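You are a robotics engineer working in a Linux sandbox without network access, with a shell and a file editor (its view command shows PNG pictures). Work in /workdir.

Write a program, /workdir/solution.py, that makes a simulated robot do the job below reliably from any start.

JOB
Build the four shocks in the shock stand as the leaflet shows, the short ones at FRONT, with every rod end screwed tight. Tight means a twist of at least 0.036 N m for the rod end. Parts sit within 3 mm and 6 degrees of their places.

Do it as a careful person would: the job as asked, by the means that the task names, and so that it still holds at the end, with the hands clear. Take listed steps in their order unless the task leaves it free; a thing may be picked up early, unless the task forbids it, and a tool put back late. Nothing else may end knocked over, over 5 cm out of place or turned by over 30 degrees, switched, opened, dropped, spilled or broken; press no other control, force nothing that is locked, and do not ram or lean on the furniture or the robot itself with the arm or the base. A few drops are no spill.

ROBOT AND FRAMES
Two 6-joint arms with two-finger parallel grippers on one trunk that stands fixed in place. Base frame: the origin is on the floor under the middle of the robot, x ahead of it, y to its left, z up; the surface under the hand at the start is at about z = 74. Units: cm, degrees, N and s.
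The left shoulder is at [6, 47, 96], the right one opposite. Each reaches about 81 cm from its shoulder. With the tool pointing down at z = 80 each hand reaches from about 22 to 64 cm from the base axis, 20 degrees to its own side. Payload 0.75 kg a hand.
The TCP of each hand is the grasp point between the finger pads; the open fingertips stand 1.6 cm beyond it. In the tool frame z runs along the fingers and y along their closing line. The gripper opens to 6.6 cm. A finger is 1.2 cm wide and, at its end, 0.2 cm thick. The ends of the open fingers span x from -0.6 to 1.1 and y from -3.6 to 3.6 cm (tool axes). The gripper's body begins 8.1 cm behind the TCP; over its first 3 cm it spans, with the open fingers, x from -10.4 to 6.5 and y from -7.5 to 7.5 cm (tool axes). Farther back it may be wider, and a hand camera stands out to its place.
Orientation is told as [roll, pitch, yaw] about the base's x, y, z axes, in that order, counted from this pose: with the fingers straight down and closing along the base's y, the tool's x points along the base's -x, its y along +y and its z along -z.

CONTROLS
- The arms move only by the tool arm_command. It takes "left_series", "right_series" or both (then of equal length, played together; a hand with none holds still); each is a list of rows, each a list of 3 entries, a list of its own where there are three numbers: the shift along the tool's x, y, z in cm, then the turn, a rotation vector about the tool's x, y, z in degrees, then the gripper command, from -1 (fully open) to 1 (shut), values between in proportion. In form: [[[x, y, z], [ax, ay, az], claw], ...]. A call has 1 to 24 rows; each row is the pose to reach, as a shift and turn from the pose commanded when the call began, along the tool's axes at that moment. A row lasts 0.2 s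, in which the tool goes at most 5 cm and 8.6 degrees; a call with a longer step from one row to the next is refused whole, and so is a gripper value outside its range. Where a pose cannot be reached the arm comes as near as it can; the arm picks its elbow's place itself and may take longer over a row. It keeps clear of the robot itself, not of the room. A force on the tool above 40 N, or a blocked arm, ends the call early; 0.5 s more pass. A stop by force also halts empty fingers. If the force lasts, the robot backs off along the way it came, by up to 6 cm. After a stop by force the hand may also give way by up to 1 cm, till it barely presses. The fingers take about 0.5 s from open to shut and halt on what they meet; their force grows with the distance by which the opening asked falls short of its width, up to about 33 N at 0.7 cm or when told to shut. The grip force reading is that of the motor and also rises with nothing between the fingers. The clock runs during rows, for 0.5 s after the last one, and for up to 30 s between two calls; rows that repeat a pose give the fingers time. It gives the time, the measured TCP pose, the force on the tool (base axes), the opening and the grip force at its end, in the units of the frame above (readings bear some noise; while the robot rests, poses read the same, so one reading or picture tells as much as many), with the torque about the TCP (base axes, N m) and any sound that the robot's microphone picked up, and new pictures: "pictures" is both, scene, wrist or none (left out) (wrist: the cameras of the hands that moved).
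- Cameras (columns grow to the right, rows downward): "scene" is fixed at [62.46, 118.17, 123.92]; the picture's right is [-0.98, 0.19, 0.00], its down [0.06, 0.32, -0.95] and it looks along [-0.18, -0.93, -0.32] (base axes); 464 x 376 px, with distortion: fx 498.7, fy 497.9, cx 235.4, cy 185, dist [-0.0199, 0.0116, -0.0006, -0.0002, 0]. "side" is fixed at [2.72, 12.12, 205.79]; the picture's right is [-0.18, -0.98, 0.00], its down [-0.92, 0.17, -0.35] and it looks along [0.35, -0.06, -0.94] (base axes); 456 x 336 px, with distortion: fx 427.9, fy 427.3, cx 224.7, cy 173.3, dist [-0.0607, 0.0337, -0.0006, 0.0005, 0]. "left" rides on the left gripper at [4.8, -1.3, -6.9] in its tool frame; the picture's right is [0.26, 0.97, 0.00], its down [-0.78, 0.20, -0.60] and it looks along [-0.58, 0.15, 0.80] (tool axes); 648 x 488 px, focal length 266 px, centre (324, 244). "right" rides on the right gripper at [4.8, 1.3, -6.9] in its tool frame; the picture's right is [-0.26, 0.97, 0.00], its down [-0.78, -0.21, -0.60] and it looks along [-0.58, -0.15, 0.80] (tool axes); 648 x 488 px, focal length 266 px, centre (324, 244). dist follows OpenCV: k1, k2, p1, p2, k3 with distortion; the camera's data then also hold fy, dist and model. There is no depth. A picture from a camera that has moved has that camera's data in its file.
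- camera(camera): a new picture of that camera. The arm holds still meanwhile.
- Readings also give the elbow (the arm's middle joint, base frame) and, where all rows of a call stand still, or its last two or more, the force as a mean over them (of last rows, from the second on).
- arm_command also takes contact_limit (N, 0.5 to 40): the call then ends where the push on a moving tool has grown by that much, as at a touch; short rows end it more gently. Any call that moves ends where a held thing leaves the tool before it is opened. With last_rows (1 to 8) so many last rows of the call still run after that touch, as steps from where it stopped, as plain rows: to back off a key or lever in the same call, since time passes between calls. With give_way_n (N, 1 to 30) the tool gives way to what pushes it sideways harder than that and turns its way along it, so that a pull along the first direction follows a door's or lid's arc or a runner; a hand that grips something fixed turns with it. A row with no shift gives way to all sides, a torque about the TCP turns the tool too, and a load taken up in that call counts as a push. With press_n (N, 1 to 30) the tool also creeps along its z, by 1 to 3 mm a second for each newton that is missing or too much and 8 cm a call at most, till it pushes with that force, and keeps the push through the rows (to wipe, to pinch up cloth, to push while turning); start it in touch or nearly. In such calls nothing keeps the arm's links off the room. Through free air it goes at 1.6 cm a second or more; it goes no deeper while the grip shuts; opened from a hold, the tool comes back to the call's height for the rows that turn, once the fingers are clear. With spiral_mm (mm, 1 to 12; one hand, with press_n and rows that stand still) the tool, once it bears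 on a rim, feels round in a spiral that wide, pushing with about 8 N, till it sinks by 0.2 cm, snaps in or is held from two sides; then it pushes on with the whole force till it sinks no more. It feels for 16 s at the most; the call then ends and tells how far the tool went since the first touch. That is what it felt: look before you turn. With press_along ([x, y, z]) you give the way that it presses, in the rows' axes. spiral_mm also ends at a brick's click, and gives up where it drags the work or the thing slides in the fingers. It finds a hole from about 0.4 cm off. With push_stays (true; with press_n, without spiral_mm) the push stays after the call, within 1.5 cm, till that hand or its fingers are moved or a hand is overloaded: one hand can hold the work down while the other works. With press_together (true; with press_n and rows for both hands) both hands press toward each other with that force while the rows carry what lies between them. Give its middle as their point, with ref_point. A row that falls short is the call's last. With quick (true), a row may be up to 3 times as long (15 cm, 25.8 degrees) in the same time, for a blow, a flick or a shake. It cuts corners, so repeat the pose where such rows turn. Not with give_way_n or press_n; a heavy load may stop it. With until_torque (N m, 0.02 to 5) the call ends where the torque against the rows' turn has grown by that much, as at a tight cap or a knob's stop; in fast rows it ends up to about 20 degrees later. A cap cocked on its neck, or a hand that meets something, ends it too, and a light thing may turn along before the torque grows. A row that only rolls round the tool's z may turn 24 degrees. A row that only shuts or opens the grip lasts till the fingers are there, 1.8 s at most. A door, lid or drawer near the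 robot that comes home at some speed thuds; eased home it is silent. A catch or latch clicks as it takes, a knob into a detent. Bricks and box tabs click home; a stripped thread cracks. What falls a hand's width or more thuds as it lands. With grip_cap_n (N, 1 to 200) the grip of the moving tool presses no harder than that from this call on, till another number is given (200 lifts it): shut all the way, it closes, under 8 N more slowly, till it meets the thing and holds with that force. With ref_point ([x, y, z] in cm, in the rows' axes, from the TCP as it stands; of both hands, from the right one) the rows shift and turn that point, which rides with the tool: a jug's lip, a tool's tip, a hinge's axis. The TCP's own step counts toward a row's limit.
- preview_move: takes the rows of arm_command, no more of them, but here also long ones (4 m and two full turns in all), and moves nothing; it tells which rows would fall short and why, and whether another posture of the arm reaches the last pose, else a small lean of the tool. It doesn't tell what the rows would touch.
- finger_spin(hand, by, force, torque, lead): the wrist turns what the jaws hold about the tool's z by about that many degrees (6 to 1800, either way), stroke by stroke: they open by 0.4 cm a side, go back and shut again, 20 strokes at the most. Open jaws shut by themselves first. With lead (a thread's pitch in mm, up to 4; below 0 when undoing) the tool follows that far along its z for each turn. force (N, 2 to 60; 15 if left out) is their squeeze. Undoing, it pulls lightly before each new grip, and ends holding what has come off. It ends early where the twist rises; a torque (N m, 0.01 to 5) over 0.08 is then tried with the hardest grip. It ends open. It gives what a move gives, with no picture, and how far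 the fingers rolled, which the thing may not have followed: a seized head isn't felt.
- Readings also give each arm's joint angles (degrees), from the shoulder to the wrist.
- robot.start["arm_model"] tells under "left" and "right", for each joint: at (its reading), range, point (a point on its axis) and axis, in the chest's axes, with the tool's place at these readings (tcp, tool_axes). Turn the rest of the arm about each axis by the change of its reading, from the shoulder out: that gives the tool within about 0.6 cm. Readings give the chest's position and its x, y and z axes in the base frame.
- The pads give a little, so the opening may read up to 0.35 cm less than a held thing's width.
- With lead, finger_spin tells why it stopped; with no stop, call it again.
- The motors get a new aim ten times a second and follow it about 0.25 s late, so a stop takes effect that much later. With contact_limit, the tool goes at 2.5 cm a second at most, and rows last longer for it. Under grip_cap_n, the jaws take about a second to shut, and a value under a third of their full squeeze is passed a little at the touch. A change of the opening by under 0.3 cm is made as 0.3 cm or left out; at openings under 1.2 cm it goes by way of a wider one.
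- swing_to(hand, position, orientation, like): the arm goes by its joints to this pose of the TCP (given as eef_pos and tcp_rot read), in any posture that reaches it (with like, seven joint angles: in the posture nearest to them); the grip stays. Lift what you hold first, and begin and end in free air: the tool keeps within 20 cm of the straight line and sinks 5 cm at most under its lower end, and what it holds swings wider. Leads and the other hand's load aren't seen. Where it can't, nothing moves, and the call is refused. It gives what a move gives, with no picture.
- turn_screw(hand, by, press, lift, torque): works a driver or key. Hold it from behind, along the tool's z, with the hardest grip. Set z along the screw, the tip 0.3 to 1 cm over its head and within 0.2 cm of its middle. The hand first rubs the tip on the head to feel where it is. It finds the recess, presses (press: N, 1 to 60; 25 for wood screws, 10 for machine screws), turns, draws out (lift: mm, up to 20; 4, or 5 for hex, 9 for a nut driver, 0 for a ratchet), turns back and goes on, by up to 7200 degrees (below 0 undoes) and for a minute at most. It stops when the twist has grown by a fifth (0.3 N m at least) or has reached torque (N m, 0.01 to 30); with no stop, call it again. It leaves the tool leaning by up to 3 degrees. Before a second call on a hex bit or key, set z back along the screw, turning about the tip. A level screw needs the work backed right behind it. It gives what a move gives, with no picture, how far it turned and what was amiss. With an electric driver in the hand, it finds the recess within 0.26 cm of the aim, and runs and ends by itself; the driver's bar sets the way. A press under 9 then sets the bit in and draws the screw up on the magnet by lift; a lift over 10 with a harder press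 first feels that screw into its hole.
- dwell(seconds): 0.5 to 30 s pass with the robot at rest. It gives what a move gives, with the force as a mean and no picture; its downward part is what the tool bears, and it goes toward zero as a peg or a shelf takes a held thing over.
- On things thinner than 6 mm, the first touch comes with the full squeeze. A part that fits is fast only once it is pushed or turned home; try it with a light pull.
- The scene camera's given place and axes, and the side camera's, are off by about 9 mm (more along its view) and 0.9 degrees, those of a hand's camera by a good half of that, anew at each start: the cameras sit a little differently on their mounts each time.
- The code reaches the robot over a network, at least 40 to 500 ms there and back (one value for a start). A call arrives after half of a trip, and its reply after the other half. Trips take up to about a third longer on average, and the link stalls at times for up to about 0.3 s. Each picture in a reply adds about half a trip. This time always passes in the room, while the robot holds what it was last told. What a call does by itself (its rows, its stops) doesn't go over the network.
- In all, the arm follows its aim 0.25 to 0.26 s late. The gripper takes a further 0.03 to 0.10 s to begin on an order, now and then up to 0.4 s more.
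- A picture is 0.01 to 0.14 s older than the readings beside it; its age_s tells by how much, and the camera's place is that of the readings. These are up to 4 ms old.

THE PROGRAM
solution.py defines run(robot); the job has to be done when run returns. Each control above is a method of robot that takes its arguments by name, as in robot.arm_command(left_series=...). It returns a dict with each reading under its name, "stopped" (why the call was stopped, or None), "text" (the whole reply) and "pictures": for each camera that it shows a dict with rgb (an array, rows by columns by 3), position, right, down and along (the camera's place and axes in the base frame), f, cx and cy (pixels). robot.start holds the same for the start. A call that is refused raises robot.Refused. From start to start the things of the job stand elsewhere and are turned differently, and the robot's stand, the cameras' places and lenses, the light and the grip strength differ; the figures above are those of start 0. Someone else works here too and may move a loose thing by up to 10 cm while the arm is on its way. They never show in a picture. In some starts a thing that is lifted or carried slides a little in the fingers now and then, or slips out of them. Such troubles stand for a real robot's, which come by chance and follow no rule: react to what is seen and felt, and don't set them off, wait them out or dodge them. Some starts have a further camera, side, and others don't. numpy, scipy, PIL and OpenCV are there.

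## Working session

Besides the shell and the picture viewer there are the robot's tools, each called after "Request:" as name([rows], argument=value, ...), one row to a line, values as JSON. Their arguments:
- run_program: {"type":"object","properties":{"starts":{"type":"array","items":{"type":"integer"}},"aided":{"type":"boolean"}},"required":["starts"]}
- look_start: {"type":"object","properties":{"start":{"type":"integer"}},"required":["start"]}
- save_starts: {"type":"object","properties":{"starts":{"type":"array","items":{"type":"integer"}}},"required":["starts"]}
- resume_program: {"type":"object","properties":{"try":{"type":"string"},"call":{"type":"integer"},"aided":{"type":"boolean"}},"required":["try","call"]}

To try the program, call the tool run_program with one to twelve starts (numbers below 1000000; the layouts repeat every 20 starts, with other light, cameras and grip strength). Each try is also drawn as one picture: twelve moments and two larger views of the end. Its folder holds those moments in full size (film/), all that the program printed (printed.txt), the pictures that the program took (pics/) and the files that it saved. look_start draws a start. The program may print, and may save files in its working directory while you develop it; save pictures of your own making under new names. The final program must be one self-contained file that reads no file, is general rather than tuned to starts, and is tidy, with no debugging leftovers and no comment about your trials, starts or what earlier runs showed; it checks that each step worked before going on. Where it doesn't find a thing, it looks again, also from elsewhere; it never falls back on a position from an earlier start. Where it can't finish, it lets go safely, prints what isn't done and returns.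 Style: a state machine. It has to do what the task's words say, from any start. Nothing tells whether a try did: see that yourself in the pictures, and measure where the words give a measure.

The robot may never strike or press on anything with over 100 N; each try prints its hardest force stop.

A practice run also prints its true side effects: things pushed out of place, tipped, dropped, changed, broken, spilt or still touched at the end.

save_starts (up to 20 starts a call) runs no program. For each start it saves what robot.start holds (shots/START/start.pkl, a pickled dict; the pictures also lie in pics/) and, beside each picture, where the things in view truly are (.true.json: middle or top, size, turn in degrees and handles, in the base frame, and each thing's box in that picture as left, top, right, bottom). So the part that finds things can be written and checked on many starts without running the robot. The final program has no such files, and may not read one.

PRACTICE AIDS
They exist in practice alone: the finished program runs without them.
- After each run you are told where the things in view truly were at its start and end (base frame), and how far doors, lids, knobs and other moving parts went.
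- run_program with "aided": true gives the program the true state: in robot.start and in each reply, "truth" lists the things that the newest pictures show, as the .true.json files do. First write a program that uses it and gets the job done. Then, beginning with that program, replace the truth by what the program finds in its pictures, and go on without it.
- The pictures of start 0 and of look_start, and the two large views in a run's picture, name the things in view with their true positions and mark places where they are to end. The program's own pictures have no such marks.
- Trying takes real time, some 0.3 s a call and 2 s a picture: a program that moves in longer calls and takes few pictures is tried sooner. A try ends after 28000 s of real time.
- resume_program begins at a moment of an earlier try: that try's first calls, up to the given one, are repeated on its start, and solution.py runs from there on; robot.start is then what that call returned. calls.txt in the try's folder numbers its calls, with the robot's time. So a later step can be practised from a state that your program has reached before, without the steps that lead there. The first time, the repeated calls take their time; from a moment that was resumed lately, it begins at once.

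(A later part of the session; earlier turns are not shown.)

```bash
cd /workdir && cat src/10_core* src/20_hand*
```

```text
from copy import copy
from functools import cached_property, lru_cache
from itertools import product

import cv2
import numpy as np
from scipy.optimize import linear_sum_assignment
from scipy.spatial import ConvexHull

cv2.setNumThreads(1)

# Lengths are in cm and angles in degrees. The bench frame has its origin under the middle of the row of sockets,
# y along the row toward FRONT, x away from the lettering, and z as in the base frame.
UP = np.array([0.0, 0.0, 1.0])
TABLE_Z = 74.0
BOARD = np.array([[-16.0, -32.0, TABLE_Z], [9.96, 32.0, 74.9]])
PLATE = np.array([[-4.16, -10.29, 74.9], [2.9, 10.29, 75.95]])
BLOCK = np.array([[-2.0, -9.61, 75.95], [2.01, 9.61, 77.32]])
RACK = np.array([[4.7, 10.55, 74.9], [8.3, 30.95, 76.55]])
RACK_HOLES = [np.array([6.5, 12.5 + 5.5 * k, 75.25]) for k in range(4)]
WALL_Y = -56.0
SOCKET_PITCH = 4.8
SOCKET_Y = [SOCKET_PITCH * k for k in (1.5, 0.5, -0.5, -1.5)]
RING_IN, RING_OUT, RING_Z = 1.225, 1.665, 78.04


class Trouble(Exception):
    """A step did not come off; the state machine decides how to go on."""


# ---------------------------------------------------------------------------------------------------------------------
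# Geometry
# ---------------------------------------------------------------------------------------------------------------------

def norm(v, **kw):
    return np.linalg.norm(v, **kw)


def unit(v):
    return np.asarray(v, float) / max(norm(v), 1e-12)


def wrap(angle, period=360.0):
    return (angle + period / 2) % period - period / 2


def bearing(v):
    return np.degrees(np.arctan2(v[1], v[0]))


def between(a, b):
    return np.degrees(np.arccos(np.clip(unit(a) @ unit(b), -1, 1)))


def turn(v):
    """Rotation matrix of a rotation vector."""
    return cv2.Rodrigues(np.radians(np.asarray(v, float)))[0]


def turn_of(R):
    """Rotation vector of a rotation matrix."""
    v = np.array([R[2, 1] - R[1, 2], R[0, 2] - R[2, 0], R[1, 0] - R[0, 1]]) / 2
    s, c = norm(v), (np.trace(R) - 1) / 2
    if c < -0.99:
        return np.degrees(cv2.Rodrigues(R)[0].ravel())
    return np.degrees(v * (np.arctan2(s, c) / s if s > 1e-9 else 1.0))


def turn_onto(a, b):
    """The least rotation that takes direction a to direction b."""
    axis = np.cross(a, b)
    return turn(unit(axis if norm(axis) > 1e-9 else across(a)[0]) * between(a, b))


def across(axis):
    """Two unit vectors square to the axis and to each other."""
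    u = unit(np.cross(axis, UP if abs(axis[2]) < 0.9 else [0.0, 1.0, 0.0]))
    return u, np.cross(axis, u)


def rot_y(angle):
    c, s = np.cos(np.radians(angle)), np.sin(np.radians(angle))
    return np.array([[c, 0, s], [0, 1, 0], [-s, 0, c]])


def rot_z(angle):
    c, s = np.cos(np.radians(angle)), np.sin(np.radians(angle))
    return np.array([[c, -s, 0], [s, c, 0], [0, 0, 1]])


def squared_up(M):
    u, _, v = np.linalg.svd(M)
    return u @ v


def tool_axes(heading, lean):
    """Fingers down with a level closing line. The camera looks toward the heading; the fingers lean that way."""
    return rot_z(heading) @ rot_y(180.0 - lean)


def heading_of(pose):
    return bearing(pose.R[:, 1]) - 90.0


class Pose:
    """A rigid frame: origin p and axes R (as columns)."""

    def __init__(self, p, R):
        self.p, self.R = np.array(p, float), R

    def __matmul__(self, other):
        return Pose(self.p + self.R @ other.p, self.R @ other.R)

    def inverse(self):
        return Pose(-self.R.T @ self.p, self.R.T)

    def out_of(self, points):
        return self.p + np.asarray(points) @ self.R.T

    def into(self, points):
        return (np.asarray(points) - self.p) @ self.R

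    def shifted(self, shift):
        return Pose(self.p + shift, self.R)

    def nudged(self, d):
        return Pose(self.p + d[:3], turn(d[3:]) @ self.R)

    def minus(self, other):
        return np.r_[self.p - other.p, turn_of(self.R @ other.R.T)]

    def turned_about(self, point, R):
        return Pose(point + R @ (self.p - point), R @ self.R)

    def line_to(self, goal, step, turn_step=6.0):
        d = goal.minus(self)
        n = int(max(1, np.ceil(norm(d[:3]) / step), np.ceil(norm(d[3:]) / turn_step)))
        return [self.nudged(d * k / n) for k in range(1, n + 1)]


def box(low, high):
    return np.array([[x, y, z] for x in (low[0], high[0]) for y in (low[1], high[1]) for z in (low[2], high[2])], float)


def lathe(profile, sides=24):
    """Points on the circles of a body of revolution about z, given as (z, radius) pairs."""
    t = np.arange(sides) * 2 * np.pi / sides
    return np.vstack([np.c_[r * np.cos(t), r * np.sin(t), np.full(sides, z)] for z, r in profile])


def prism(low, high, radius):
    return lathe([(low, radius * 1.05), (high, radius * 1.05)], 8)


def along_lines(corners, step):
    """Points along a chain of corners."""
    return np.vstack([np.linspace(a, b, int(norm(b - a) / step) + 2) for a, b in zip(corners, corners[1:])])


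class Solids:
    """Convex bodies, each with its corners and its faces (outward normal, offset)."""

    FACES = 10

    def __init__(self, corners=(), faces=None):
        self.corners = list(corners)
        if faces is None:
            faces = [np.resize(np.unique(ConvexHull(c).equations.round(5), axis=0), (self.FACES, 4)) for c in corners]
        self.faces = np.reshape(faces, (-1, self.FACES, 4))

    def __add__(self, other):
        return Solids(self.corners + other.corners, np.vstack([self.faces, other.faces]))

    def placed(self, pose):
        normals = self.faces[..., :3] @ pose.R.T
        offsets = self.faces[..., 3:] - normals @ pose.p[:, None]
        return Solids([pose.out_of(c) for c in self.corners], np.concatenate([normals, offsets], 2))

    @cached_property
    def points(self):
        """The corners, and some points inside."""
        return np.vstack([np.vstack([c, (c[::2] + c.mean(0)) / 2, c.mean(0)]) for c in self.corners])

    def _heights(self, points):
        faces = self.faces.transpose(1, 0, 2).astype(np.float32)
        return faces[..., :3] @ np.asarray(points, np.float32).T + faces[..., 3:]

    def gap(self, points):
        """A lower bound of the distance to the nearest of the points; negative if one lies inside."""
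        return float(self._heights(points).max(0).min(initial=50.0))

    def hide(self, points, eye, grow):
        """For each body, which of the points it hides from the eye."""
        a, b = self._heights(points) - grow, self._heights(eye[None]) - grow
        t = a / np.where(a == b, 1e-9, a - b)
        enter, leave = np.where(a > 0, np.where(b > 0, 2, t), 0).max(0), np.where(b > 0, t, 1).min(0)
        return enter < leave


def over_board(point):
    return (BOARD[0, :2] < point[:2]).all() and (point[:2] < BOARD[1, :2]).all()


STAND = Solids([box(*PLATE), box(*BLOCK), box(*RACK)]
               + [prism(BLOCK[1, 2], RING_Z, RING_OUT) + [0, y, 0] for y in SOCKET_Y])


# ---------------------------------------------------------------------------------------------------------------------
# Arm kinematics and their calibration
# ---------------------------------------------------------------------------------------------------------------------

JOINTS = [0, 1, 3, 4, 5, 6]
TOOL_DOWN = np.diag([-1.0, 1.0, -1.0])


def read_pose(reading, side):
    roll, pitch, yaw = reading[side + "_tcp_rot"]
    return Pose(reading[side + "_eef_pos"], rot_z(yaw) @ rot_y(pitch) @ turn([roll, 0, 0]) @ TOOL_DOWN)


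def given_camera(picture):
    return Pose(picture["position"], squared_up(np.array([picture[k] for k in ("right", "down", "along")]).T))


class Linkage:
    """The arm as its motors read it: waist, shoulder, elbow and a spherical wrist."""

    def __init__(self, model, chest):
        points, at = np.array(model["point"]), model["at"]
        self.sign = np.sign(model["axis"][0][2])
        self.shoulder = points[1] + np.round(chest, 1)
        upper = points[3] - points[1]
        self.upper, self.fore = norm(upper), norm(points[5] - points[3])
        self.tool = norm(model["tcp"] - points[5])
        self.crank = np.degrees(np.arctan2(upper @ rot_z(self.sign * at[0])[:, 0], upper[2])) - at[1]
        self.limits = np.array(model["range"])[JOINTS]

    def elbow(self, q):
        return self.shoulder + rot_z(self.sign * q[0]) @ rot_y(q[1] + self.crank)[:, 2] * self.upper

    def forward(self, q):
        fore = rot_z(self.sign * q[0]) @ rot_y(q[1] + q[2])
        R = fore @ rot_z(self.sign * q[3]) @ rot_y(q[4]) @ rot_z(self.sign * q[5])
        return Pose(self.elbow(q) + fore[:, 2] * self.fore + R[:, 2] * self.tool, R)

    def inverse(self, pose):
        """Joint angles with the elbow up, or None where the wrist is out of reach."""
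        w = pose.p - pose.R[:, 2] * self.tool - self.shoulder
        c = (w @ w - self.upper ** 2 - self.fore ** 2) / (2 * self.upper * self.fore)
        if abs(c) >= 1:
            return None
        bend = np.arccos(c)
        rise = np.arctan2(np.hypot(w[0], w[1]), w[2]) - np.arctan2(self.fore * np.sin(bend), self.upper + self.fore * c)
        waist, shoulder, elbow = bearing(w), np.degrees(rise) - self.crank, np.degrees(bend) + self.crank
        W = (rot_z(waist) @ rot_y(shoulder + elbow)).T @ pose.R
        return np.array([self.sign * waist, shoulder, elbow, self.sign * bearing(W[:2, 2]),
                         np.degrees(np.arccos(np.clip(W[2, 2], -1, 1))), self.sign * bearing([-W[2, 0], W[2, 1]])])

    def refined(self, q, pose, weight):
        """Joint angles that agree best with a coarse reading q and a reading of the tool's pose."""
        here = self.forward(q)
        J = np.array([self.forward(q + d).minus(here) for d in np.eye(6) * 0.01]).T / 0.01 * weight[:, None]
        return q + np.linalg.solve(J.T @ J + np.eye(6), J.T @ (pose.minus(here) * weight))


class Calibration:
    """Where the tool and its camera truly are in the bench frame for given motor angles, learned from pictures.

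    The unknowns: the camera's seat (6), joint offsets (6), the shoulder's place and turn (6) and sag of two joints."""

    SPREAD = np.r_[0.6, 0.4, 0.8, [0.5] * 3, 1.5, 1.0, 1.0, 3.0, 2.5, 3.0, 2.0, 2.0, 0.6, 0.5, 0.5, 3.0, 0.4, 0.4]
    SCATTER = np.diag([0.02] * 3 + [0.04] * 3) ** 2

    def __init__(self, linkage, mount):
        self.linkage, self.mount = linkage, mount
        self.guess_bench(np.zeros(2), 0.0)

    def guess_bench(self, middle, yaw):
        """Start afresh from a rough idea of where the stand is in the base frame."""
        shoulder = self.linkage.shoulder
        self.prior = np.zeros(20)
        self.prior[12:15] = rot_z(-yaw) @ (shoulder - np.r_[middle, 0.0]) - shoulder
        self.prior[17] = -yaw
        self.x, self.cov = self.prior.copy(), np.diag(self.SPREAD ** 2)
        self.fixes = []

    def _offsets(self, q, x):
        upper, fore = np.sin(np.radians([q[1] + self.linkage.crank, q[1] + q[2]]))
        return x[6:12] + np.array([0, x[18] * (upper + 0.6 * fore - 1.2), x[19] * (fore - 0.9), 0, 0, 0])

    def base(self, x=None):
        """The base frame within the bench frame."""
        x = self.x if x is None else x
        R, shoulder = rot_z(x[17]) @ turn([x[15], x[16], 0]), self.linkage.shoulder
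        return Pose(shoulder + x[12:15] - R @ shoulder, R)

    def stand(self):
        """The stand's middle and yaw in the base frame."""
        bench = self.base().inverse()
        return bench.p[:2], bearing(bench.R[:, 0])

    def shoulder(self):
        return self.linkage.shoulder + self.x[12:15]

    def elbow(self, q):
        return self.base().out_of(self.linkage.elbow(q))

    def tool(self, q, x=None):
        x = self.x if x is None else x
        return self.base(x) @ self.linkage.forward(q + self._offsets(q, x))

    def lens(self, x=None):
        """The camera in the tool's frame."""
        x = self.x if x is None else x
        return self.mount.nudged(x[:6])

    def camera(self, q, x=None):
        return self.tool(q, x) @ self.lens(x)

    def joints(self, pose):
        q = self.linkage.inverse(self.base().inverse() @ pose)
        return None if q is None else q - self._offsets(q - self.x[6:12], self.x)

    def _slopes(self, q):
        here = self.camera(q)
        return np.array([self.camera(q, self.x + d).minus(here) for d in np.eye(20) * 0.01]).T / 0.01

    def camera_doubt(self, q):
        J = self._slopes(q)
        return J @ self.cov @ J.T + self.SCATTER

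    def learn(self, q, camera, information):
        """Take in one camera pose measured against the bench."""
        H = information
        self.fixes.append([q, camera, H - H @ np.linalg.solve(H + np.linalg.inv(self.SCATTER), H), self._slopes(q)])
        del self.fixes[20:-40]
        for _ in range(3):
            self._solve(relinearise=len(self.fixes) < 12)

    def _solve(self, relinearise):
        H = np.diag(self.SPREAD ** -2.0)
        g = H @ (self.x - self.prior)
        for fix in self.fixes:
            if relinearise:
                fix[3] = self._slopes(fix[0])
            q, camera, W, J = fix
            r = self.camera(q).minus(camera)
            weight = 1 / (1 + r @ W @ r / 20) if len(self.fixes) > 5 and fix is not self.fixes[-1] else 1.0
            H += weight * J.T @ W @ J
            g += weight * J.T @ W @ r
        self.cov = np.linalg.inv(H)
        self.x = self.x - self.cov @ g


# ---------------------------------------------------------------------------------------------------------------------
# Moving a hand
# ---------------------------------------------------------------------------------------------------------------------

FULL_OPENING = 6.6
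# A finger's cross sections in the tool's frame: z, from x, to x, thickness outward from the pad.
FINGER = [(1.55, -0.3, 0.9, 0.2), (-4.0, -2.1, 2.7, 2.4), (-5.0, -2.1, 3.5, 2.9), (-8.0, -2.1, 2.7, 2.9)]
PAD = along_lines(np.array([[FINGER[k][side], 0, FINGER[k][0]] for k, side in ((1, 1), (0, 1), (0, 2), (1, 2))]), 0.03)
# The finger rail, the body, the camera's bracket and housing, and the wrist.
GRIPPER = [box((-1.7, -7.5, -10.5), (2.7, 7.5, -7.7)), box((-3.9, -2.6, -17.0), (2.7, 2.6, -8.1)),
           box((-10.6, -2.3, -14.0), (-3.9, 2.3, -8.5)), box((-4.0, -4.0, -26.0), (4.0, 4.0, -17.0))]
FOREARM = Solids([prism(0.0, 32.0, 4.5)])
PARKED = np.array([0.0, -5.0, 100.0, 0.0, 85.0, 0.0])
# Sag and friction of the joints: a constant, and a share for each cm that the hand sinks as the joint turns a degree.
HAND_WEIGHT_AT = np.array([-1.0, 0.0, -10.0])
SAG = np.array([[0, -0.21, 0.19, 0, 0, 0], [0, 1.58, 0.61, 4.5, 2.07, 0]])
DRAG = np.array([[0.26, -0.07, 0.38, 0.14, 0.14, 0.32], [0, 0.92, 0, 0, 0, 0]])


def claw_for(opening):
    return float(np.clip(1 - 2 * opening / FULL_OPENING, -1, 1))


class Gripper:
    """The room that a gripper takes up, in the tool's frame."""

    def __init__(self, lens):
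        self.body = Solids(GRIPPER + [box([2.7, lens[1] - 1.2, -10.0], [6.75, lens[1] + 1.4, -6.9])])
        sections = [np.array([[a, 0, z], [b, 0, z], [b, w, z], [a, w, z]]) for z, a, b, w in FINGER]
        edges = np.vstack([along_lines(np.array(sections)[:, k], 0.7) for k in range(4)])
        self.sides = [(way, Solids([np.vstack(sections[:2]) * [1, way, 1], np.vstack(sections[1:]) * [1, way, 1]]),
                       edges * [1, way, 1]) for way in (-1, 1)]

    def fingers(self, opening):
        return sum((solids.placed(Pose([0, way * opening / 2, 0], np.eye(3))) for way, solids, _ in self.sides), Solids())

    @lru_cache(64)
    def solids(self, opening):
        return self.body + self.fingers(opening)

    @lru_cache(64)
    def points(self, opening):
        """Points along the edges."""
        body = [along_lines(corners[[0, 1, 3, 2, 0, 4, 5, 1, 5, 7, 3, 7, 6, 2, 6, 4]], 1.5) for corners in self.body.corners]
        fingers = [edges + [0, way * opening / 2, 0] for way, _, edges in self.sides]
        return np.unique(np.vstack(body + fingers).round(3), axis=0)


class Hand:
    """One arm, driven through joint angles so that the friction of each joint can be allowed for."""

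    def __init__(self, robot, side):
        start = robot.start
        self.robot, self.side = robot, side
        self.linkage = Linkage(start["arm_model"][side], start["chest position"])
        self.take_reading(start)
        self.aim, self.aim_known = self.linkage.forward(self.q), False
        self.calibration = Calibration(self.linkage, self.aim.inverse() @ given_camera(start["pictures"][side]))
        self.gripper = Gripper(self.calibration.mount.p)
        self.claw = self.claw_sent = -1.0
        self.load = self.held = None
        self.gain = np.ones(3, np.float32)
        self.parked, self.mishaps = False, []

    def take_reading(self, reply):
        coarse = np.array(reply[self.side + "_joint angles"])[JOINTS]
        self.q = self.linkage.refined(coarse, read_pose(reply, self.side), np.array([4.0] * 3 + [1.0] * 3))
        self.opening = reply[self.side + "_opening"]
        self.reply = reply

    def pose(self):
        return self.calibration.tool(self.q)

    def solids(self):
        """The gripper, the forearm and the load, in the bench frame."""
        pose, elbow = self.pose(), self.calibration.elbow(self.q)
        forearm = Pose(elbow, turn_onto(UP, pose.out_of(-self.linkage.tool * UP) - elbow))
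        solids = self.gripper.solids(round(self.opening, 1)).placed(pose) + FOREARM.placed(forearm)
        return solids + self.load.kind.solids.placed(pose @ self.held) if self.load else solids

    def looking(self, target, R, distance, row=115):
        """The pose with the given axes from which the camera has a target in that row, ahead of the fingers."""
        lens = self.calibration.lens()
        return Pose(target - R @ lens.out_of(unit([0.0, (row - 244) / 266, 1.0]) * distance), R)

    def azimuth(self, point):
        return bearing(point - self.calibration.shoulder())

    def slack(self, pose):
        """Degrees by which the joints stay inside their comfortable ranges at a pose; negative if they do not."""
        q = self.calibration.joints(pose)
        if q is None:
            return -90.0
        limits = self.linkage.limits
        inside = np.minimum(q - limits[:, 0], limits[:, 1] - q) - [4, 2.5, 4, 4, 4, 4]
        return min(inside.min(), (q[2] - self.linkage.crank - 26) / 2, q[4] - 14, 110 - abs(q[3]),
                   3 * (self.calibration.elbow(q)[1] - WALL_Y - 4))

    def joints(self, pose):
        q = self.calibration.joints(pose)
        if q is None:
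            raise Trouble("a pose is out of the %s arm's reach" % self.side)
        return q

    def sag_and_drag(self, q):
        """How far the arm's weight pulls each joint off its aim, and how far friction holds it back."""
        heights = np.array([self.linkage.forward(q + d).out_of(HAND_WEIGHT_AT)[2] for d in np.eye(7, 6)])
        lever = heights[6] - heights[:6]
        return SAG[0] + SAG[1] * lever, DRAG[0] + DRAG[1] * np.abs(lever)

    def send(self, rows, **options):
        """One call with rows of a commanded pose and a gripper command. Returns why it stopped, if it did."""
        back = self.aim.inverse()
        series = [[(back @ pose).p.tolist(), turn_of(back.R @ pose.R).tolist(), claw] for pose, claw in rows]
        self.take_reading(self.robot.arm_command(**{self.side + "_series": series}, **options))
        (self.aim, self.claw_sent), self.parked = rows[-1], False
        stopped = self.reply["stopped"] or ("it is out of reach" if "hand out of reach" in self.reply["text"] else None)
        if stopped:
            self.aim, self.aim_known = self.linkage.forward(self.q - self.sag_and_drag(self.q)[0]), False
        return stopped

    def command(self, aims, claws, **options):
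        """Work the fingers, then go through motor angles, with rows put in between where a step is too long."""
        rows, last = [(self.aim, self.claw)] * (self.claw != self.claw_sent), self.aim
        pace = 3 if options.get("quick") else 1
        for q, claw in zip(aims, claws):
            goal = self.linkage.forward(q)
            rows += [(pose, claw) for pose in last.line_to(goal, 4.8 * pace, 8.4 * pace)]
            last = goal
        calls = (self.send(rows[k:k + 24], **options) for k in range(0, len(rows), 24))
        return next((stopped for stopped in calls if stopped), None)

    def regain_aim(self):
        """Command the present pose absolutely, where the commanded pose is in doubt. Only in free air."""
        if self.aim_known:
            return
        q = self.q - self.sag_and_drag(self.q)[0]
        pose = self.linkage.forward(q)
        R = pose.R @ TOOL_DOWN
        angles = [bearing([R[2, 2], R[2, 1]]), -np.degrees(np.arcsin(R[2, 0])), bearing(R[:2, 0])]
        try:
            reply = self.robot.swing_to(hand=self.side, position=pose.p.tolist(),
                                        orientation=[float(a) for a in angles], like=np.insert(q, 2, 0.0).tolist())
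        except self.robot.Refused:
            return
        self.take_reading(reply)
        self.aim, self.aim_known = pose, not reply["stopped"]

    def follow_joints(self, path, openings=(), **options):
        """Go through motor angles, leading each joint by its sag and friction. Openings, if given, go with them."""
        aims, last, way = [], self.q, np.zeros(6)
        for q in path:
            sag, drag = self.sag_and_drag(q)
            way = np.clip(way + (q - last) / 0.06, -1, 1)
            aims.append(q - sag + way * drag)
            last = q
        aims += [aims[-1], last - sag]
        stopped = self.command(aims, [claw_for(opening) for opening in openings] + [self.claw] * len(aims), **options)
        if stopped and "until_torque" not in options:
            self.mishaps.append(self.calibration.tool(last))
            raise Trouble("the %s arm stopped: %s" % (self.side, stopped))
        if np.abs(self.q - last).max() > 2.0:
            self.aim_known = False
        return stopped

    def follow(self, poses, **options):
        return self.follow_joints([self.joints(pose) for pose in poses], **options)

    def straight(self, goal, step=1.5, **options):
        return self.follow(self.pose().line_to(goal, step), **options)

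    def joint_path(self, start, goal):
        """Joint angles from start to goal, slow at both ends."""
        d = self.linkage.forward(goal).minus(self.linkage.forward(start))
        rows = max(np.abs((goal - start) / [4, 4, 6, 7, 7, 8]).max(), norm(d[:3]) / 4.0, norm(d[3:]) / 7.5)
        t = np.linspace(0, 1, int(np.ceil(rows * 1.2)) + 2)[1:]
        return [start + (goal - start) * (0.6 * k + 0.4 * k * k * (3 - 2 * k)) for k in t]

    def creep(self, goal, point, rows=1, **options):
        """Bring a point of the tool to where it is at the goal pose. Waist and elbow are the coarsest joints
        sideways, so they stay put where a small tilt of the tool makes up for them."""
        def at(q):
            pose = self.calibration.tool(q)
            return Pose(pose.out_of(point), pose.R)

        here, fine, weight = at(self.q), np.eye(6)[[1, 3, 4, 5]], np.array([50.0] * 3 + [1.0] * 3)
        J = np.array([at(self.q + 0.01 * d).minus(here) for d in fine]).T / 0.01
        wanted = Pose(goal.out_of(point), goal.R).minus(here)
        step = np.linalg.lstsq(J * weight[:, None], wanted * weight, rcond=None)[0]
        q = self.q + step @ fine if norm((J @ step - wanted)[3:]) < 1.5 else self.joints(goal)
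        self.follow_joints(list(np.linspace(self.q, q, rows + 1)[1:]), **options)

    def settle(self, goal, point, sideways=0.06, upright=0.15, tries=5):
        """Creep until the readings put a point of the tool where it is at the goal pose."""
        for _ in range(tries):
            here = self.pose()
            miss = goal.out_of(point) - here.out_of(point)
            if norm(miss[:2]) < sideways and abs(miss[2]) < upright and norm(goal.minus(here)[3:]) < 2.0:
                return
            self.creep(goal, point)

    def want_opening(self, opening):
        self.claw = claw_for(opening)

    def set_opening(self, opening):
        self.want_opening(opening)
        self.send([(self.aim, self.claw)])
```

```bash
cd /workdir && cat src/30_view.py src/50_world.py
```

```text
# ---------------------------------------------------------------------------------------------------------------------
# Pictures, and the camera's pose from the edges of the board and the stand
# ---------------------------------------------------------------------------------------------------------------------

WOOD = np.array([170.0, 144.0, 106.0], np.float32)
# Colour weights whose sum drops from the inside to the outside of an edge: board, plate, block, socket ring.
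EDGE_COLOURS = np.array([[1, 0, -1], [-1, 0, 1], [-1, 1, 0], [0, 0.7, 0.5]], np.float32)
EDGE_SCATTER = np.array([0.8, 0.8, 0.7, 1.0])
# Each body of the stand hides the edges of a lower kind than its rank.
STAND_RANK = np.array([1, 2, 4, 3, 3, 3, 3])


def bench_edges(eye, cover):
    """Points on the bench's outlines that are seen from the eye, with tangent, outward direction and kind."""
    found = []
    for kind, (ends, step) in enumerate(((BOARD, 1.0), (PLATE, 0.4), (BLOCK, 0.4))):
        for a in range(3):
            b, c = (a + 1) % 3, (a + 2) % 3
            for i, j in ((0, 0), (0, 1), (1, 0), (1, 1)):
                on_outline = ((eye[b] > ends[i, b]) == bool(i)) != ((eye[c] > ends[j, c]) == bool(j))
                striped = ends is PLATE and (a, i, j) == (1, 0, 0)
                if on_outline and not striped:
                    n = max(1, int((ends[1, a] - ends[0, a]) / step))
                    e = np.zeros((n, 10))
                    e[:, a] = ends[0, a] + (np.arange(n) + 0.5) / n * (ends[1, a] - ends[0, a])
                    e[:, [b, c, 3 + a, 6 + b, 6 + c, 9]] = ends[i, b], ends[j, c], 1, 2 * i - 1, 2 * j - 1, kind
                    found.append(e)
    out = lathe([(0.0, 1.0)])
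    for y in SOCKET_Y:
        for radius, way in ((RING_IN, -1), (RING_OUT, 1)):
            found.append(np.c_[out * radius + [0, y, RING_Z], np.cross(UP, out), out * way, np.full(len(out), 3)])
    e = np.vstack(found)
    P, kind = e[:, :3], e[:, 9].astype(int)
    seen = ~((STAND.hide(P, eye, 0.12) & (kind < STAND_RANK[:, None])).any(0) | cover.hide(P, eye, 0.2).any(0))
    return P[seen], e[seen, 3:6], e[seen, 6:9], kind[seen]


class View:
    """One picture of a hand's camera, with the camera's pose in the bench frame."""

    def __init__(self, hand, picture, other=Solids()):
        calibration = hand.calibration
        self.hand = hand
        self.rgb, self.gain = picture["rgb"], hand.gain
        self.size = np.array(self.rgb.shape[1::-1])
        self.f, self.centre = picture["f"], np.array([picture["cx"], picture["cy"]]) - 0.5
        read = given_camera(picture) @ calibration.mount.inverse()
        self.q = hand.linkage.refined(hand.q, read, np.array([50.0] * 3 + [100.0] * 3))
        self.camera = calibration.camera(self.q)
        grow = 0.1 + min(0.3, 2 * np.sqrt(calibration.cov[:3, :3].trace() / 3))
        # Pixels that tell nothing: the fingers, the other hand, and later the parts that have been taken away.
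        self.blind = self.mask_of(hand.gripper.fingers(hand.opening), grow, calibration.lens()) | self.mask_of(other, 0.15)
        self.located = False

    def project(self, points, camera=None):
        X = (camera or self.camera).into(points)
        return X[..., :2] / np.maximum(X[..., 2:], 0.3) * self.f + self.centre

    def depth(self, points):
        return self.camera.into(points)[..., 2]

    def at_height(self, pixels, z):
        d = (np.asarray(pixels, float) - self.centre) / self.f
        d = np.concatenate([d, np.ones(d.shape[:-1] + (1,))], -1) @ self.camera.R.T
        return self.camera.p + d * ((z - self.camera.p[2]) / np.minimum(d[..., 2:], -1e-3))

    def shows(self, points, camera=None):
        """Which points lie in the useful part of the picture."""
        pixels = self.project(points, camera)
        ok = ((pixels > 4) & (pixels < self.size - 5)).all(1) & ((camera or self.camera).into(points)[:, 2] > 2)
        cell = np.rint(pixels[ok]).astype(int)
        ok[ok] = ~self.blind[cell[:, 1], cell[:, 0]]
        return ok

    def mask_of(self, solids, grow, camera=None):
        mask, margin = np.zeros(self.rgb.shape[:2], np.uint8), np.vstack([np.eye(3), -np.eye(3)]) * grow
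        for corners in solids.corners:
            if ((camera or self.camera).into(corners)[:, 2] > 1).any():
                pixels = self.project((corners[:, None] + margin).reshape(-1, 3), camera)
                cv2.fillConvexPoly(mask, cv2.convexHull(np.clip(pixels * 8, -1e5, 1e5).astype(np.int32)), 1, shift=3)
        return mask > 0

    def sample(self, pixels):
        grid = np.asarray(pixels, np.float32)
        return self.gain * cv2.remap(self.rgb, grid[..., 0], grid[..., 1], cv2.INTER_LINEAR,
                                     borderMode=cv2.BORDER_REPLICATE)

    def profiles(self, pixels, normals, reach, aside):
        """Colours in half-pixel steps along each normal, on parallel lines that lie aside by the given pixels."""
        line = pixels[:, None] + np.arange(-reach - 3, reach + 3.01, 0.5)[:, None] * normals[:, None]
        return np.array([self.sample(line + d * normals[:, None, ::-1] * [-1, 1]) for d in aside])

    def pull(self, points, normals, camera):
        """How far each point's image moves along its normal for a shift of the point in the bench frame."""
        X = camera.into(points)
        return np.c_[normals, -(normals * X[:, :2]).sum(1) / X[:, 2]] * self.f / X[:, 2:] @ camera.R.T

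    def _match_bench(self, camera, edges, reach):
        P, along, out, kind = edges
        uv = self.project(P, camera)
        normal = (self.project(P + 0.01 * along, camera) - uv)[:, ::-1] * [-1, 1]
        length = norm(normal, axis=1)
        normal *= (np.sign((normal * (self.project(P + 0.01 * out, camera) - uv)).sum(1)) / (length + 1e-12))[:, None]
        ok = (length > 0.015) & self.shows(P, camera) & ((kind < 3) | (reach <= 4))
        P, uv, normal, kind = P[ok], uv[ok], normal[ok], kind[ok]
        if len(P) < 12:
            return None
        profile = self.profiles(uv, normal, reach, (-1, 0, 1)).mean(0)
        level = (profile * EDGE_COLOURS[kind][:, None]).sum(2)
        offset, ok = strongest_edges(profile, (level[:, :-4] - level[:, 4:]) / 7.0, reach)
        return (P[ok], (uv + offset[:, None] * normal)[ok], normal[ok], kind[ok], len(P)) if ok.sum() >= 12 else None

    def _track(self, camera, edges, reaches, expected, stiffness):
        for reach in reaches:
            match = self._match_bench(camera, edges, reach)
            if match is None:
                return None
            P, uv, normal, kind, sought = match
            for width in reach / np.array([2.0, 3.0, 4.0, 4.0]):
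                r = ((self.project(P, camera) - uv) * normal).sum(1)
                pull = self.pull(P, normal, camera)
                J = np.c_[-pull, np.radians(np.cross(pull, P - camera.p))]
                w = 1 / (1 + (r / width) ** 2) ** 2 / np.maximum(EDGE_SCATTER[kind], width) ** 2
                H, g = (J.T * w) @ J, (J.T * w) @ r
                step = -np.linalg.solve(H + stiffness, g + stiffness @ camera.minus(expected))
                camera, g = camera.nudged(step), g + H @ step
        good = int((np.abs(r) < 0.7).sum())
        return good, good / sought, camera, H, g

    def locate(self, cover):
        """Fix the camera's pose on the bench and teach the calibration. Returns whether the bench was made out."""
        calibration = self.hand.calibration
        expected, doubt, first = calibration.camera(self.q), calibration.camera_doubt(self.q), not calibration.fixes
        blur = self.f * (np.sqrt(doubt[:3, :3].trace()) / 25 + np.radians(np.sqrt(doubt[3:, 3:].trace())))
        reaches = [r for r in (20, 12, 6) if r < 4 * blur] + [3, 2]
        starts, scale = [expected], np.array([0.04] * 3 + [0.017] * 3)
        if blur > 4:
            size, way = np.linalg.eigh(doubt * np.outer(scale, scale))
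            starts += [expected.nudged(s * way[:, k] * np.sqrt(size[k]) / scale) for k in (3, 4, 5) for s in (-1.2, 1.2)]
        stand = self.rough_stand() if first else None
        if stand and abs(stand[1]) < 20:
            starts.append(Pose(np.r_[stand[0], 0], rot_z(stand[1])).inverse() @ expected)
        edges = bench_edges(expected.p, cover)

        def best_of(cameras):
            tracks = (self._track(start, edges, reaches, expected, np.linalg.inv(doubt)) for start in cameras)
            return max((track for track in tracks if track), key=lambda track: track[0], default=[0] * 5)

        good, share, camera, H, g = best_of(starts)
        if first and good:
            # The row of sockets looks much the same when it is shifted by one socket.
            good, share, camera, H, g = best_of(camera.shifted([0, way * SOCKET_PITCH, 0]) for way in (0, 1, -1))
        self.quality = good, share
        least, least_share = (200, 0.62) if first else (100, 0.55) if blur > 4 else (25, 0.35)
        if good >= least and share >= least_share:
            self.camera, self.located = camera, True
            calibration.learn(self.q, camera.nudged(-np.linalg.solve(H + np.diag([4.0] * 3 + [1.0] * 3), g)), H)
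            self._balance(cover)
        return self.located

    def _balance(self, cover):
        """Scale the colours so that the board has its usual ones."""
        P = np.array([[x, y, BOARD[1, 2]] for x in np.arange(-15, 9.5) for y in np.arange(-31, 31.5)])
        P = P[self.shows(P) & ~(STAND + cover).hide(P, self.camera.p, 0.6).any(0)]
        if len(P) > 60:
            colours = self.sample(self.project(P)[None])[0] / self.gain
            level = colours.sum(1, keepdims=True) + 1
            gain = WOOD / np.median(colours / level, 0) / np.percentile(level, 60)
            self.gain = self.hand.gain = gain.astype(np.float32)

    def rough_stand(self):
        """Middle and yaw of the teal block in this view's present frame, or None unless all of it shows."""
        r, g, b = np.moveaxis(cv2.GaussianBlur(self.rgb.astype(np.float32), (0, 0), 1.0), 2, 0)
        wood = (r > 1.2 * b) & (r > 1.05 * g) & (r < 1.5 * g) & (r > 60)
        teal = cv2.morphologyEx(((g > 1.45 * r + 4) & (b > 1.3 * r)).astype(np.uint8), cv2.MORPH_CLOSE, np.ones((3, 3)))
        count, labels, stats, _ = cv2.connectedComponentsWithStats(teal)
        for k in 1 + np.argsort(-stats[1:count, cv2.CC_STAT_AREA])[:6]:
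            blob = (labels == k).astype(np.uint8)
            around = cv2.dilate(blob, np.ones((41, 41))) > blob
            pixels = np.argwhere(blob)[:, ::-1]
            if len(pixels) < 300 or wood[around].mean() < 0.25:
                continue
            middle, sides, angle = cv2.minAreaRect(self.at_height(pixels, BLOCK[1, 2])[:, :2].astype(np.float32))
            if 16.5 < max(sides) < 24 and 3 < min(sides) < 7.5:
                return np.array(middle), wrap(angle + (90 if sides[0] > sides[1] else 0), 180)
        return None


def strongest_edges(profile, strength, reach):
    """In each colour profile, the offset of the strongest edge near its middle, and whether there is one.

    The strength is that of the change over two pixels; 1 is the least that counts."""
    s, n = np.arange(-reach - 2, reach + 2.01, 0.5), np.arange(len(profile))
    best = np.where(np.abs(s) <= reach, strength * (1 - 0.5 * (s / (reach + 1)) ** 2), -1e9).argmax(1)
    near = profile[n[:, None], best[:, None] + np.arange(-2, 7)]
    jump = near[:, :1] - near[:, -1:]
    share = ((near - near[:, -1:]) * jump).sum(2) / ((jump ** 2).sum(2) + 1e-6)
    offset = s[best] - 1.75 + 0.5 * share[:, 1:-1].sum(1)
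    return offset, (strength[n, best] > 1) & (np.abs(s[best]) < reach) & (np.abs(offset - s[best]) < 1)


# ---------------------------------------------------------------------------------------------------------------------
# What is where
# ---------------------------------------------------------------------------------------------------------------------

FLOOR = Solids([box(*BOARD), box((-90, -120, 70), (90, 120, TABLE_Z)), box((-90, -90, 70), (90, WALL_Y, 150))])
# The robot's own trunk, in the base frame.
TRUNK = Solids([np.array([[x, y, z] for x, z in ((-30, 70), (24, 70), (14, 97), (-30, 97)) for y in (-60, 60)], float)])
LEAFLET_WIDTH, LEAFLET_HEIGHT, LEAFLET_SLANT = 44.0, 23.0, 11.0


def tent(foot, low, high):
    """The standing leaflet, whose foot runs along the y axis of a pose."""
    section = ((0, 0), (LEAFLET_SLANT, LEAFLET_HEIGHT), (2.4 * LEAFLET_SLANT, 0))
    return Solids([foot.out_of([[x, y, z] for x, z in section for y in (low, high)])])


class World:
    """The loose parts, the mounted ones and the leaflet, kept up to date from the pictures."""

    def __init__(self):
        self.loose, self.mounted, self.views = [], [], []
        self.leaflet = tent(Pose([13, 0, TABLE_Z], np.eye(3)), -40, 40)

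    def parts(self, *but):
        return sum((part.solids() for part in self.loose + self.mounted if part not in but), Solids())

    def cover(self, *but):
        return STAND + self.parts(*but)

    def cover_of(self, seat, *but):
        """All that may hide the shock under a seat."""
        return self.cover(*but, *[part for part in self.mounted if seat.is_under(part)])

    def views_of(self, part, most=7):
        """The newest picture that has the part in it, and the nearest of the others."""
        middle = part.middle()
        views = [view for view in self.views if view.depth(middle) < 45 and view.shows(middle[None])[0]]
        return views[-1:] + sorted(views[:-1], key=lambda view: norm(view.camera.p - middle))[:most - 1]

    def take_in_survey(self, views):
        self.views, self.loose = views, []
        self._find_leaflet()
        self.search_dampers(views)
        for view in views:
            self.search(view)
        for part in list(self.loose):
            votes = np.array([part.agreement(view, self.cover(part)) for view in self.views_of(part)] + [(0.5, 0.4)])
            if np.average(votes[:, 1], weights=votes[:, 0]) < 0.45:
                self.loose.remove(part)

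    def take_in(self, view, target=None):
        """Follow or drop the loose parts that a new picture should show, and add those that are new."""
        for part in [part for part in self.loose if part.in_picture(view) and view.depth(part.middle()) < 32]:
            cover = self.cover(part)
            seen, share = part.agreement(view, cover)
            if seen > 0.5 and share < 0.6:
                moved = Part(part.kind, part.pose, part.spread)
                moved.fit([view], cover)
                share = moved.agreement(view, cover)[1]
                if share > 0.6:
                    part.pose = moved.pose
                elif share < (0.35 if part.kind.paint else 0.25) and seen > 0.6:
                    self.take_away(part)
        self.views.append(view)
        del self.views[24:-16]
        self.search(view, target)
        self.search_dampers(self.views[-14:])

    def take_away(self, part):
        """A part has left its place, so what the pictures have of it is out of date."""
        self.loose.remove(part)
        for view in self.views:
            view.blind |= view.mask_of(part.solids(), 0.15)

    def distrust(self, part):
        """Count a failure against a part. One that few pictures bore out is forgotten, to be found anew if it is there."""
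        part.failures += 1
        if part in self.loose and part.failures >= part.support:
            self.take_away(part)

    def examine(self, part, view):
        """Fit a part to a close picture and to the older ones that agree. Returns whether it is there."""
        cover = self.cover(part)
        views = [view] + [old for old in self.views_of(part, 4) if old is not view and part.agreement(old, cover)[1] > 0.6]
        spins, flips = (EYE_YAWS, {0, 180 * (part.tilt() > 60)}) if part.kind is ROD_END else ([0], [0])
        poses = [part.pose @ Pose(0 * UP, rot_z(spin)).turned_about(part.kind.middle, rot_y(flip)) for spin in spins for flip in flips]
        trials = [Part(part.kind, pose, part.spread) for pose in poses]
        for trial in trials:
            trial.fit(views, cover)
        part.pose = max(trials, key=lambda trial: trial.borne_out([view] * 2 + views, cover)).pose
        seen, share = part.agreement(view, cover)
        return seen > 0.15 and share > (0.5 if part.kind.paint else 0.42)

    def rise_on(self, seat, old, new):
        """By how much the shock under a seat has risen from one picture to the next; None if it is out of sight."""
        cover = self.cover_of(seat)
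        facing = seat.at(0.0, bearing(new.camera.p[:2] - seat.xy))
        coils = lathe([(z, LONG_SPRING.radius) for z in np.arange(SPRING_FOOT, seat.seated - 0.4, 0.08)])
        P = facing.out_of(coils[coils[:, 0] > 0.3])
        P = P[old.shows(P) & new.shows(P) & new.shows(P + UP) & ~cover.hide(P, new.camera.p, 0.2).any(0)]
        if len(P) < 80:
            return None
        colours = old.sample(old.project(P)[None])
        shifts = product(np.arange(-0.2, 0.21, 0.05), np.arange(-0.1, 1.01, 0.05))
        return min((np.abs(new.sample(new.project(P + facing.R @ [0, y, z])[None]) - colours).mean(), z) for y, z in shifts)[1]

    def seen_on(self, seat, yaws, views):
        """The part that best explains the pictures, at any height on a seat."""
        cover = self.cover(*[part for part in self.mounted if part.kind is seat.kind and seat.is_under(part)])
        heights = np.arange(seat.seated, seat.entry + 0.3, 0.5)
        trials = [Part(seat.kind, seat.at(z, yaw), ON_SEAT) for z in heights for yaw in yaws]
        for trial in trials:
            trial.fit(views, cover)
            trial.support = trial.borne_out(views, cover) - 0.03 * (trial.pose.p[2] - seat.seated)
        return max(trials, key=lambda trial: trial.support)

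    def eye_on(self, seat, view):
        """How the eye of the rod end on a seat is turned, from a picture between the fingers; None if it is not there."""
        view.blind[:] = False
        seen = self.seen_on(seat, EYE_YAWS, [view])
        trials = [Part(ROD_END, Pose(seen.pose.p, rot_z(yaw)), ON_SEAT) for yaw in range(0, 180, 20)]
        for trial in trials:
            trial.fit([view], STAND, reaches=(4, 3, 2, 2, 1.5))
        best = max(trials, key=lambda trial: trial.agreement(view, STAND, 0.4)[1])
        return bearing(best.pose.R[:, 0]) if seen.support > 0.45 else None

    def search(self, view, target=None):
        """Try every patch of paint that is not well explained as a part; of rivals the better supported one stays.
        The target, which is about to be taken, has to be explained better than the rest."""
        verdicts = [(part, *part.agreement(view, self.cover(part))) for part in self.loose if part.kind not in DAMPERS]
        unsure = [part for part, seen, share in verdicts if seen > 0.3 and share < (0.9 if part is target else 0.75)]
        known = view.blind | view.mask_of(self.cover(*unsure), 0.15)
        for kind in KINDS[2:]:
            for hull in blobs(view, kind.paint, known):
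                rivals = [part for part in unsure if part.kind.paint == kind.paint and part in self.loose
                          and overlap(part.silhouette(view), hull) > 0.3]
                cover = self.cover(*rivals)
                found = [part for part in guesses(kind, view, hull) if self._bears_out(part, view, cover)]
                if found:
                    best = max(found, key=lambda part: part.support)
                    if all(self.weigh(part, cover) < best.support for part in rivals):
                        same = next((part for part in rivals if part.kind is kind), best)
                        same.pose, same.spread, same.support = best.pose, best.spread, best.support
                        self.loose = [part for part in self.loose if part not in rivals] + [same]

    def _bears_out(self, part, view, cover):
        if self.leaflet.hide(part.middle()[None], view.camera.p, -0.3).any():
            return False
        part.fit([view], cover)
        seen, share = part.agreement(view, cover)
        if seen < 0.45 or share < 0.5 or cover.gap(part.middle()[None]) < 0 or self.weigh(part, cover) < 0.35:
            return False
        return part.agreement(view, cover)[1] > 0.6 and (part.spread is RESTING or part.tilt() > 15)

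    def weigh(self, part, cover, views=None):
        """Fit a part to its pictures; its support is about the number of those that bear it out."""
        views = views or self.views_of(part)
        part.fit(views, cover)
        votes = [seen * max(0.0, share - 0.4) / 0.6 for seen, share in (part.agreement(view, cover) for view in views)]
        part.support = sum(votes) * (1.0 if part.tilt() < 5 else 0.85)
        return part.support

    def search_dampers(self, views):
        """Keep the best supported poses, in the rack or fallen over, for the dampers that are missing or in doubt."""
        unsure = [part for part in self.loose if part.kind in DAMPERS and (part.spread is FALLEN or part.support < 1)]
        wanted = [kind for kind in DAMPERS for _ in range(2 - sum(
            part.kind is kind and part not in unsure for part in self.loose + self.mounted))]
        cover = self.cover(*unsure, *[part for part in self.loose if part.support < 0.8])
        trials = [Part(part.kind, part.pose, part.spread) for part in unsure]
        for kind in set(wanted):
            trials += [Part(kind, Pose(hole, rot_z(90)), IN_HOLE) for hole in RACK_HOLES if cover.gap((hole + 4 * UP)[None]) > 0]
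            trials += self._fallen(kind, views[-1], cover)
        for trial in trials:
            self.weigh(trial, cover, views[-1:] + [view for view in views[:-1] if view.depth(trial.middle()) < 40])
        kept = []
        # Silver has no colour to check, so its outline fits a gold damper in part.
        for part in sorted(unsure + trials, key=lambda part: -part.support * (1.5 if part.kind.paint else 1.0)):
            if part.support > 0.4 and part.kind in wanted and not any(map(part.clashes, kept)):
                same = next((old for old in unsure if old.kind is part.kind and old.clashes(part) and old not in kept), part)
                same.pose, same.spread, same.support = part.pose, part.spread, part.support
                kept.append(same)
                wanted.remove(part.kind)
        self.loose = [part for part in self.loose if part not in unsure and (part.support > 1 or not any(map(part.clashes, kept)))] + kept

    def _fallen(self, kind, view, cover):
        """The few poses of a fallen damper that suit a picture best; propped up on something, it is nearer to the camera."""
        trials = list(fallen_guesses(kind, view, view.blind | view.mask_of(cover + self.leaflet, 0.1)))
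        for trial in trials:
            trial.fit([view], cover)
        trials.sort(key=lambda trial: -np.prod(np.power(trial.agreement(view, cover), [0.5, 1])))
        return [Part(kind, trial.pose.shifted(rise * unit(view.camera.p - trial.middle())), FALLEN)
                for trial in trials[:3] for rise in (0.0, 0.8, 1.6)]

    def _find_leaflet(self):
        """Its foot is the line on the table behind which every picture is brighter."""
        xs, ys = np.arange(10.5, 32, 0.25), np.arange(-45.0, 45.0)
        grid = np.stack(np.meshgrid(xs, ys, [TABLE_Z]), -1)[:, :, 0]
        votes, count = np.zeros(grid.shape[:2]), np.zeros(grid.shape[:2])
        for view in self.views:
            seen = (view.shows(grid.reshape(-1, 3)) & (view.depth(grid).ravel() < 50)).reshape(count.shape)
            level = np.log(view.sample(view.project(grid))[..., 0] + 10)
            both = seen[:, 2:] & seen[:, :-2]
            votes[:, 1:-1] += both * np.clip((level[:, 2:] - level[:, :-2] - 0.08) / 0.12, 0, 1)
            count[:, 1:-1] += both
        step = np.pad(votes / np.maximum(count, 1.5), ((0, 0), (1, 1)))
        lines = [(x, yaw) for x in xs for yaw in np.arange(-30, 30.1, 1.0)]
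        columns = np.array([(x - xs[0] - ys * np.tan(np.radians(yaw))) / 0.25 + 1.5 for x, yaw in lines])
        along = step[np.arange(len(ys)), np.clip(columns, 0, len(xs) + 1).astype(int)]
        runs = cv2.blur(along ** 2, (int(LEAFLET_WIDTH) - 3, 1), borderType=cv2.BORDER_CONSTANT)
        best, middle = np.unravel_index(runs.argmax(), runs.shape)
        foot = ys[(along[best] > 0.5) & (np.abs(ys - ys[middle]) < LEAFLET_WIDTH / 2 + 2)]
        if len(foot) > 10:
            x, yaw = lines[best]
            low, high = min(foot[0] - 1, foot[-1] - LEAFLET_WIDTH), max(foot[-1] + 1, foot[0] + LEAFLET_WIDTH)
            self.leaflet = tent(Pose([x - 0.15, 0, TABLE_Z], rot_z(yaw)), low, high)
```

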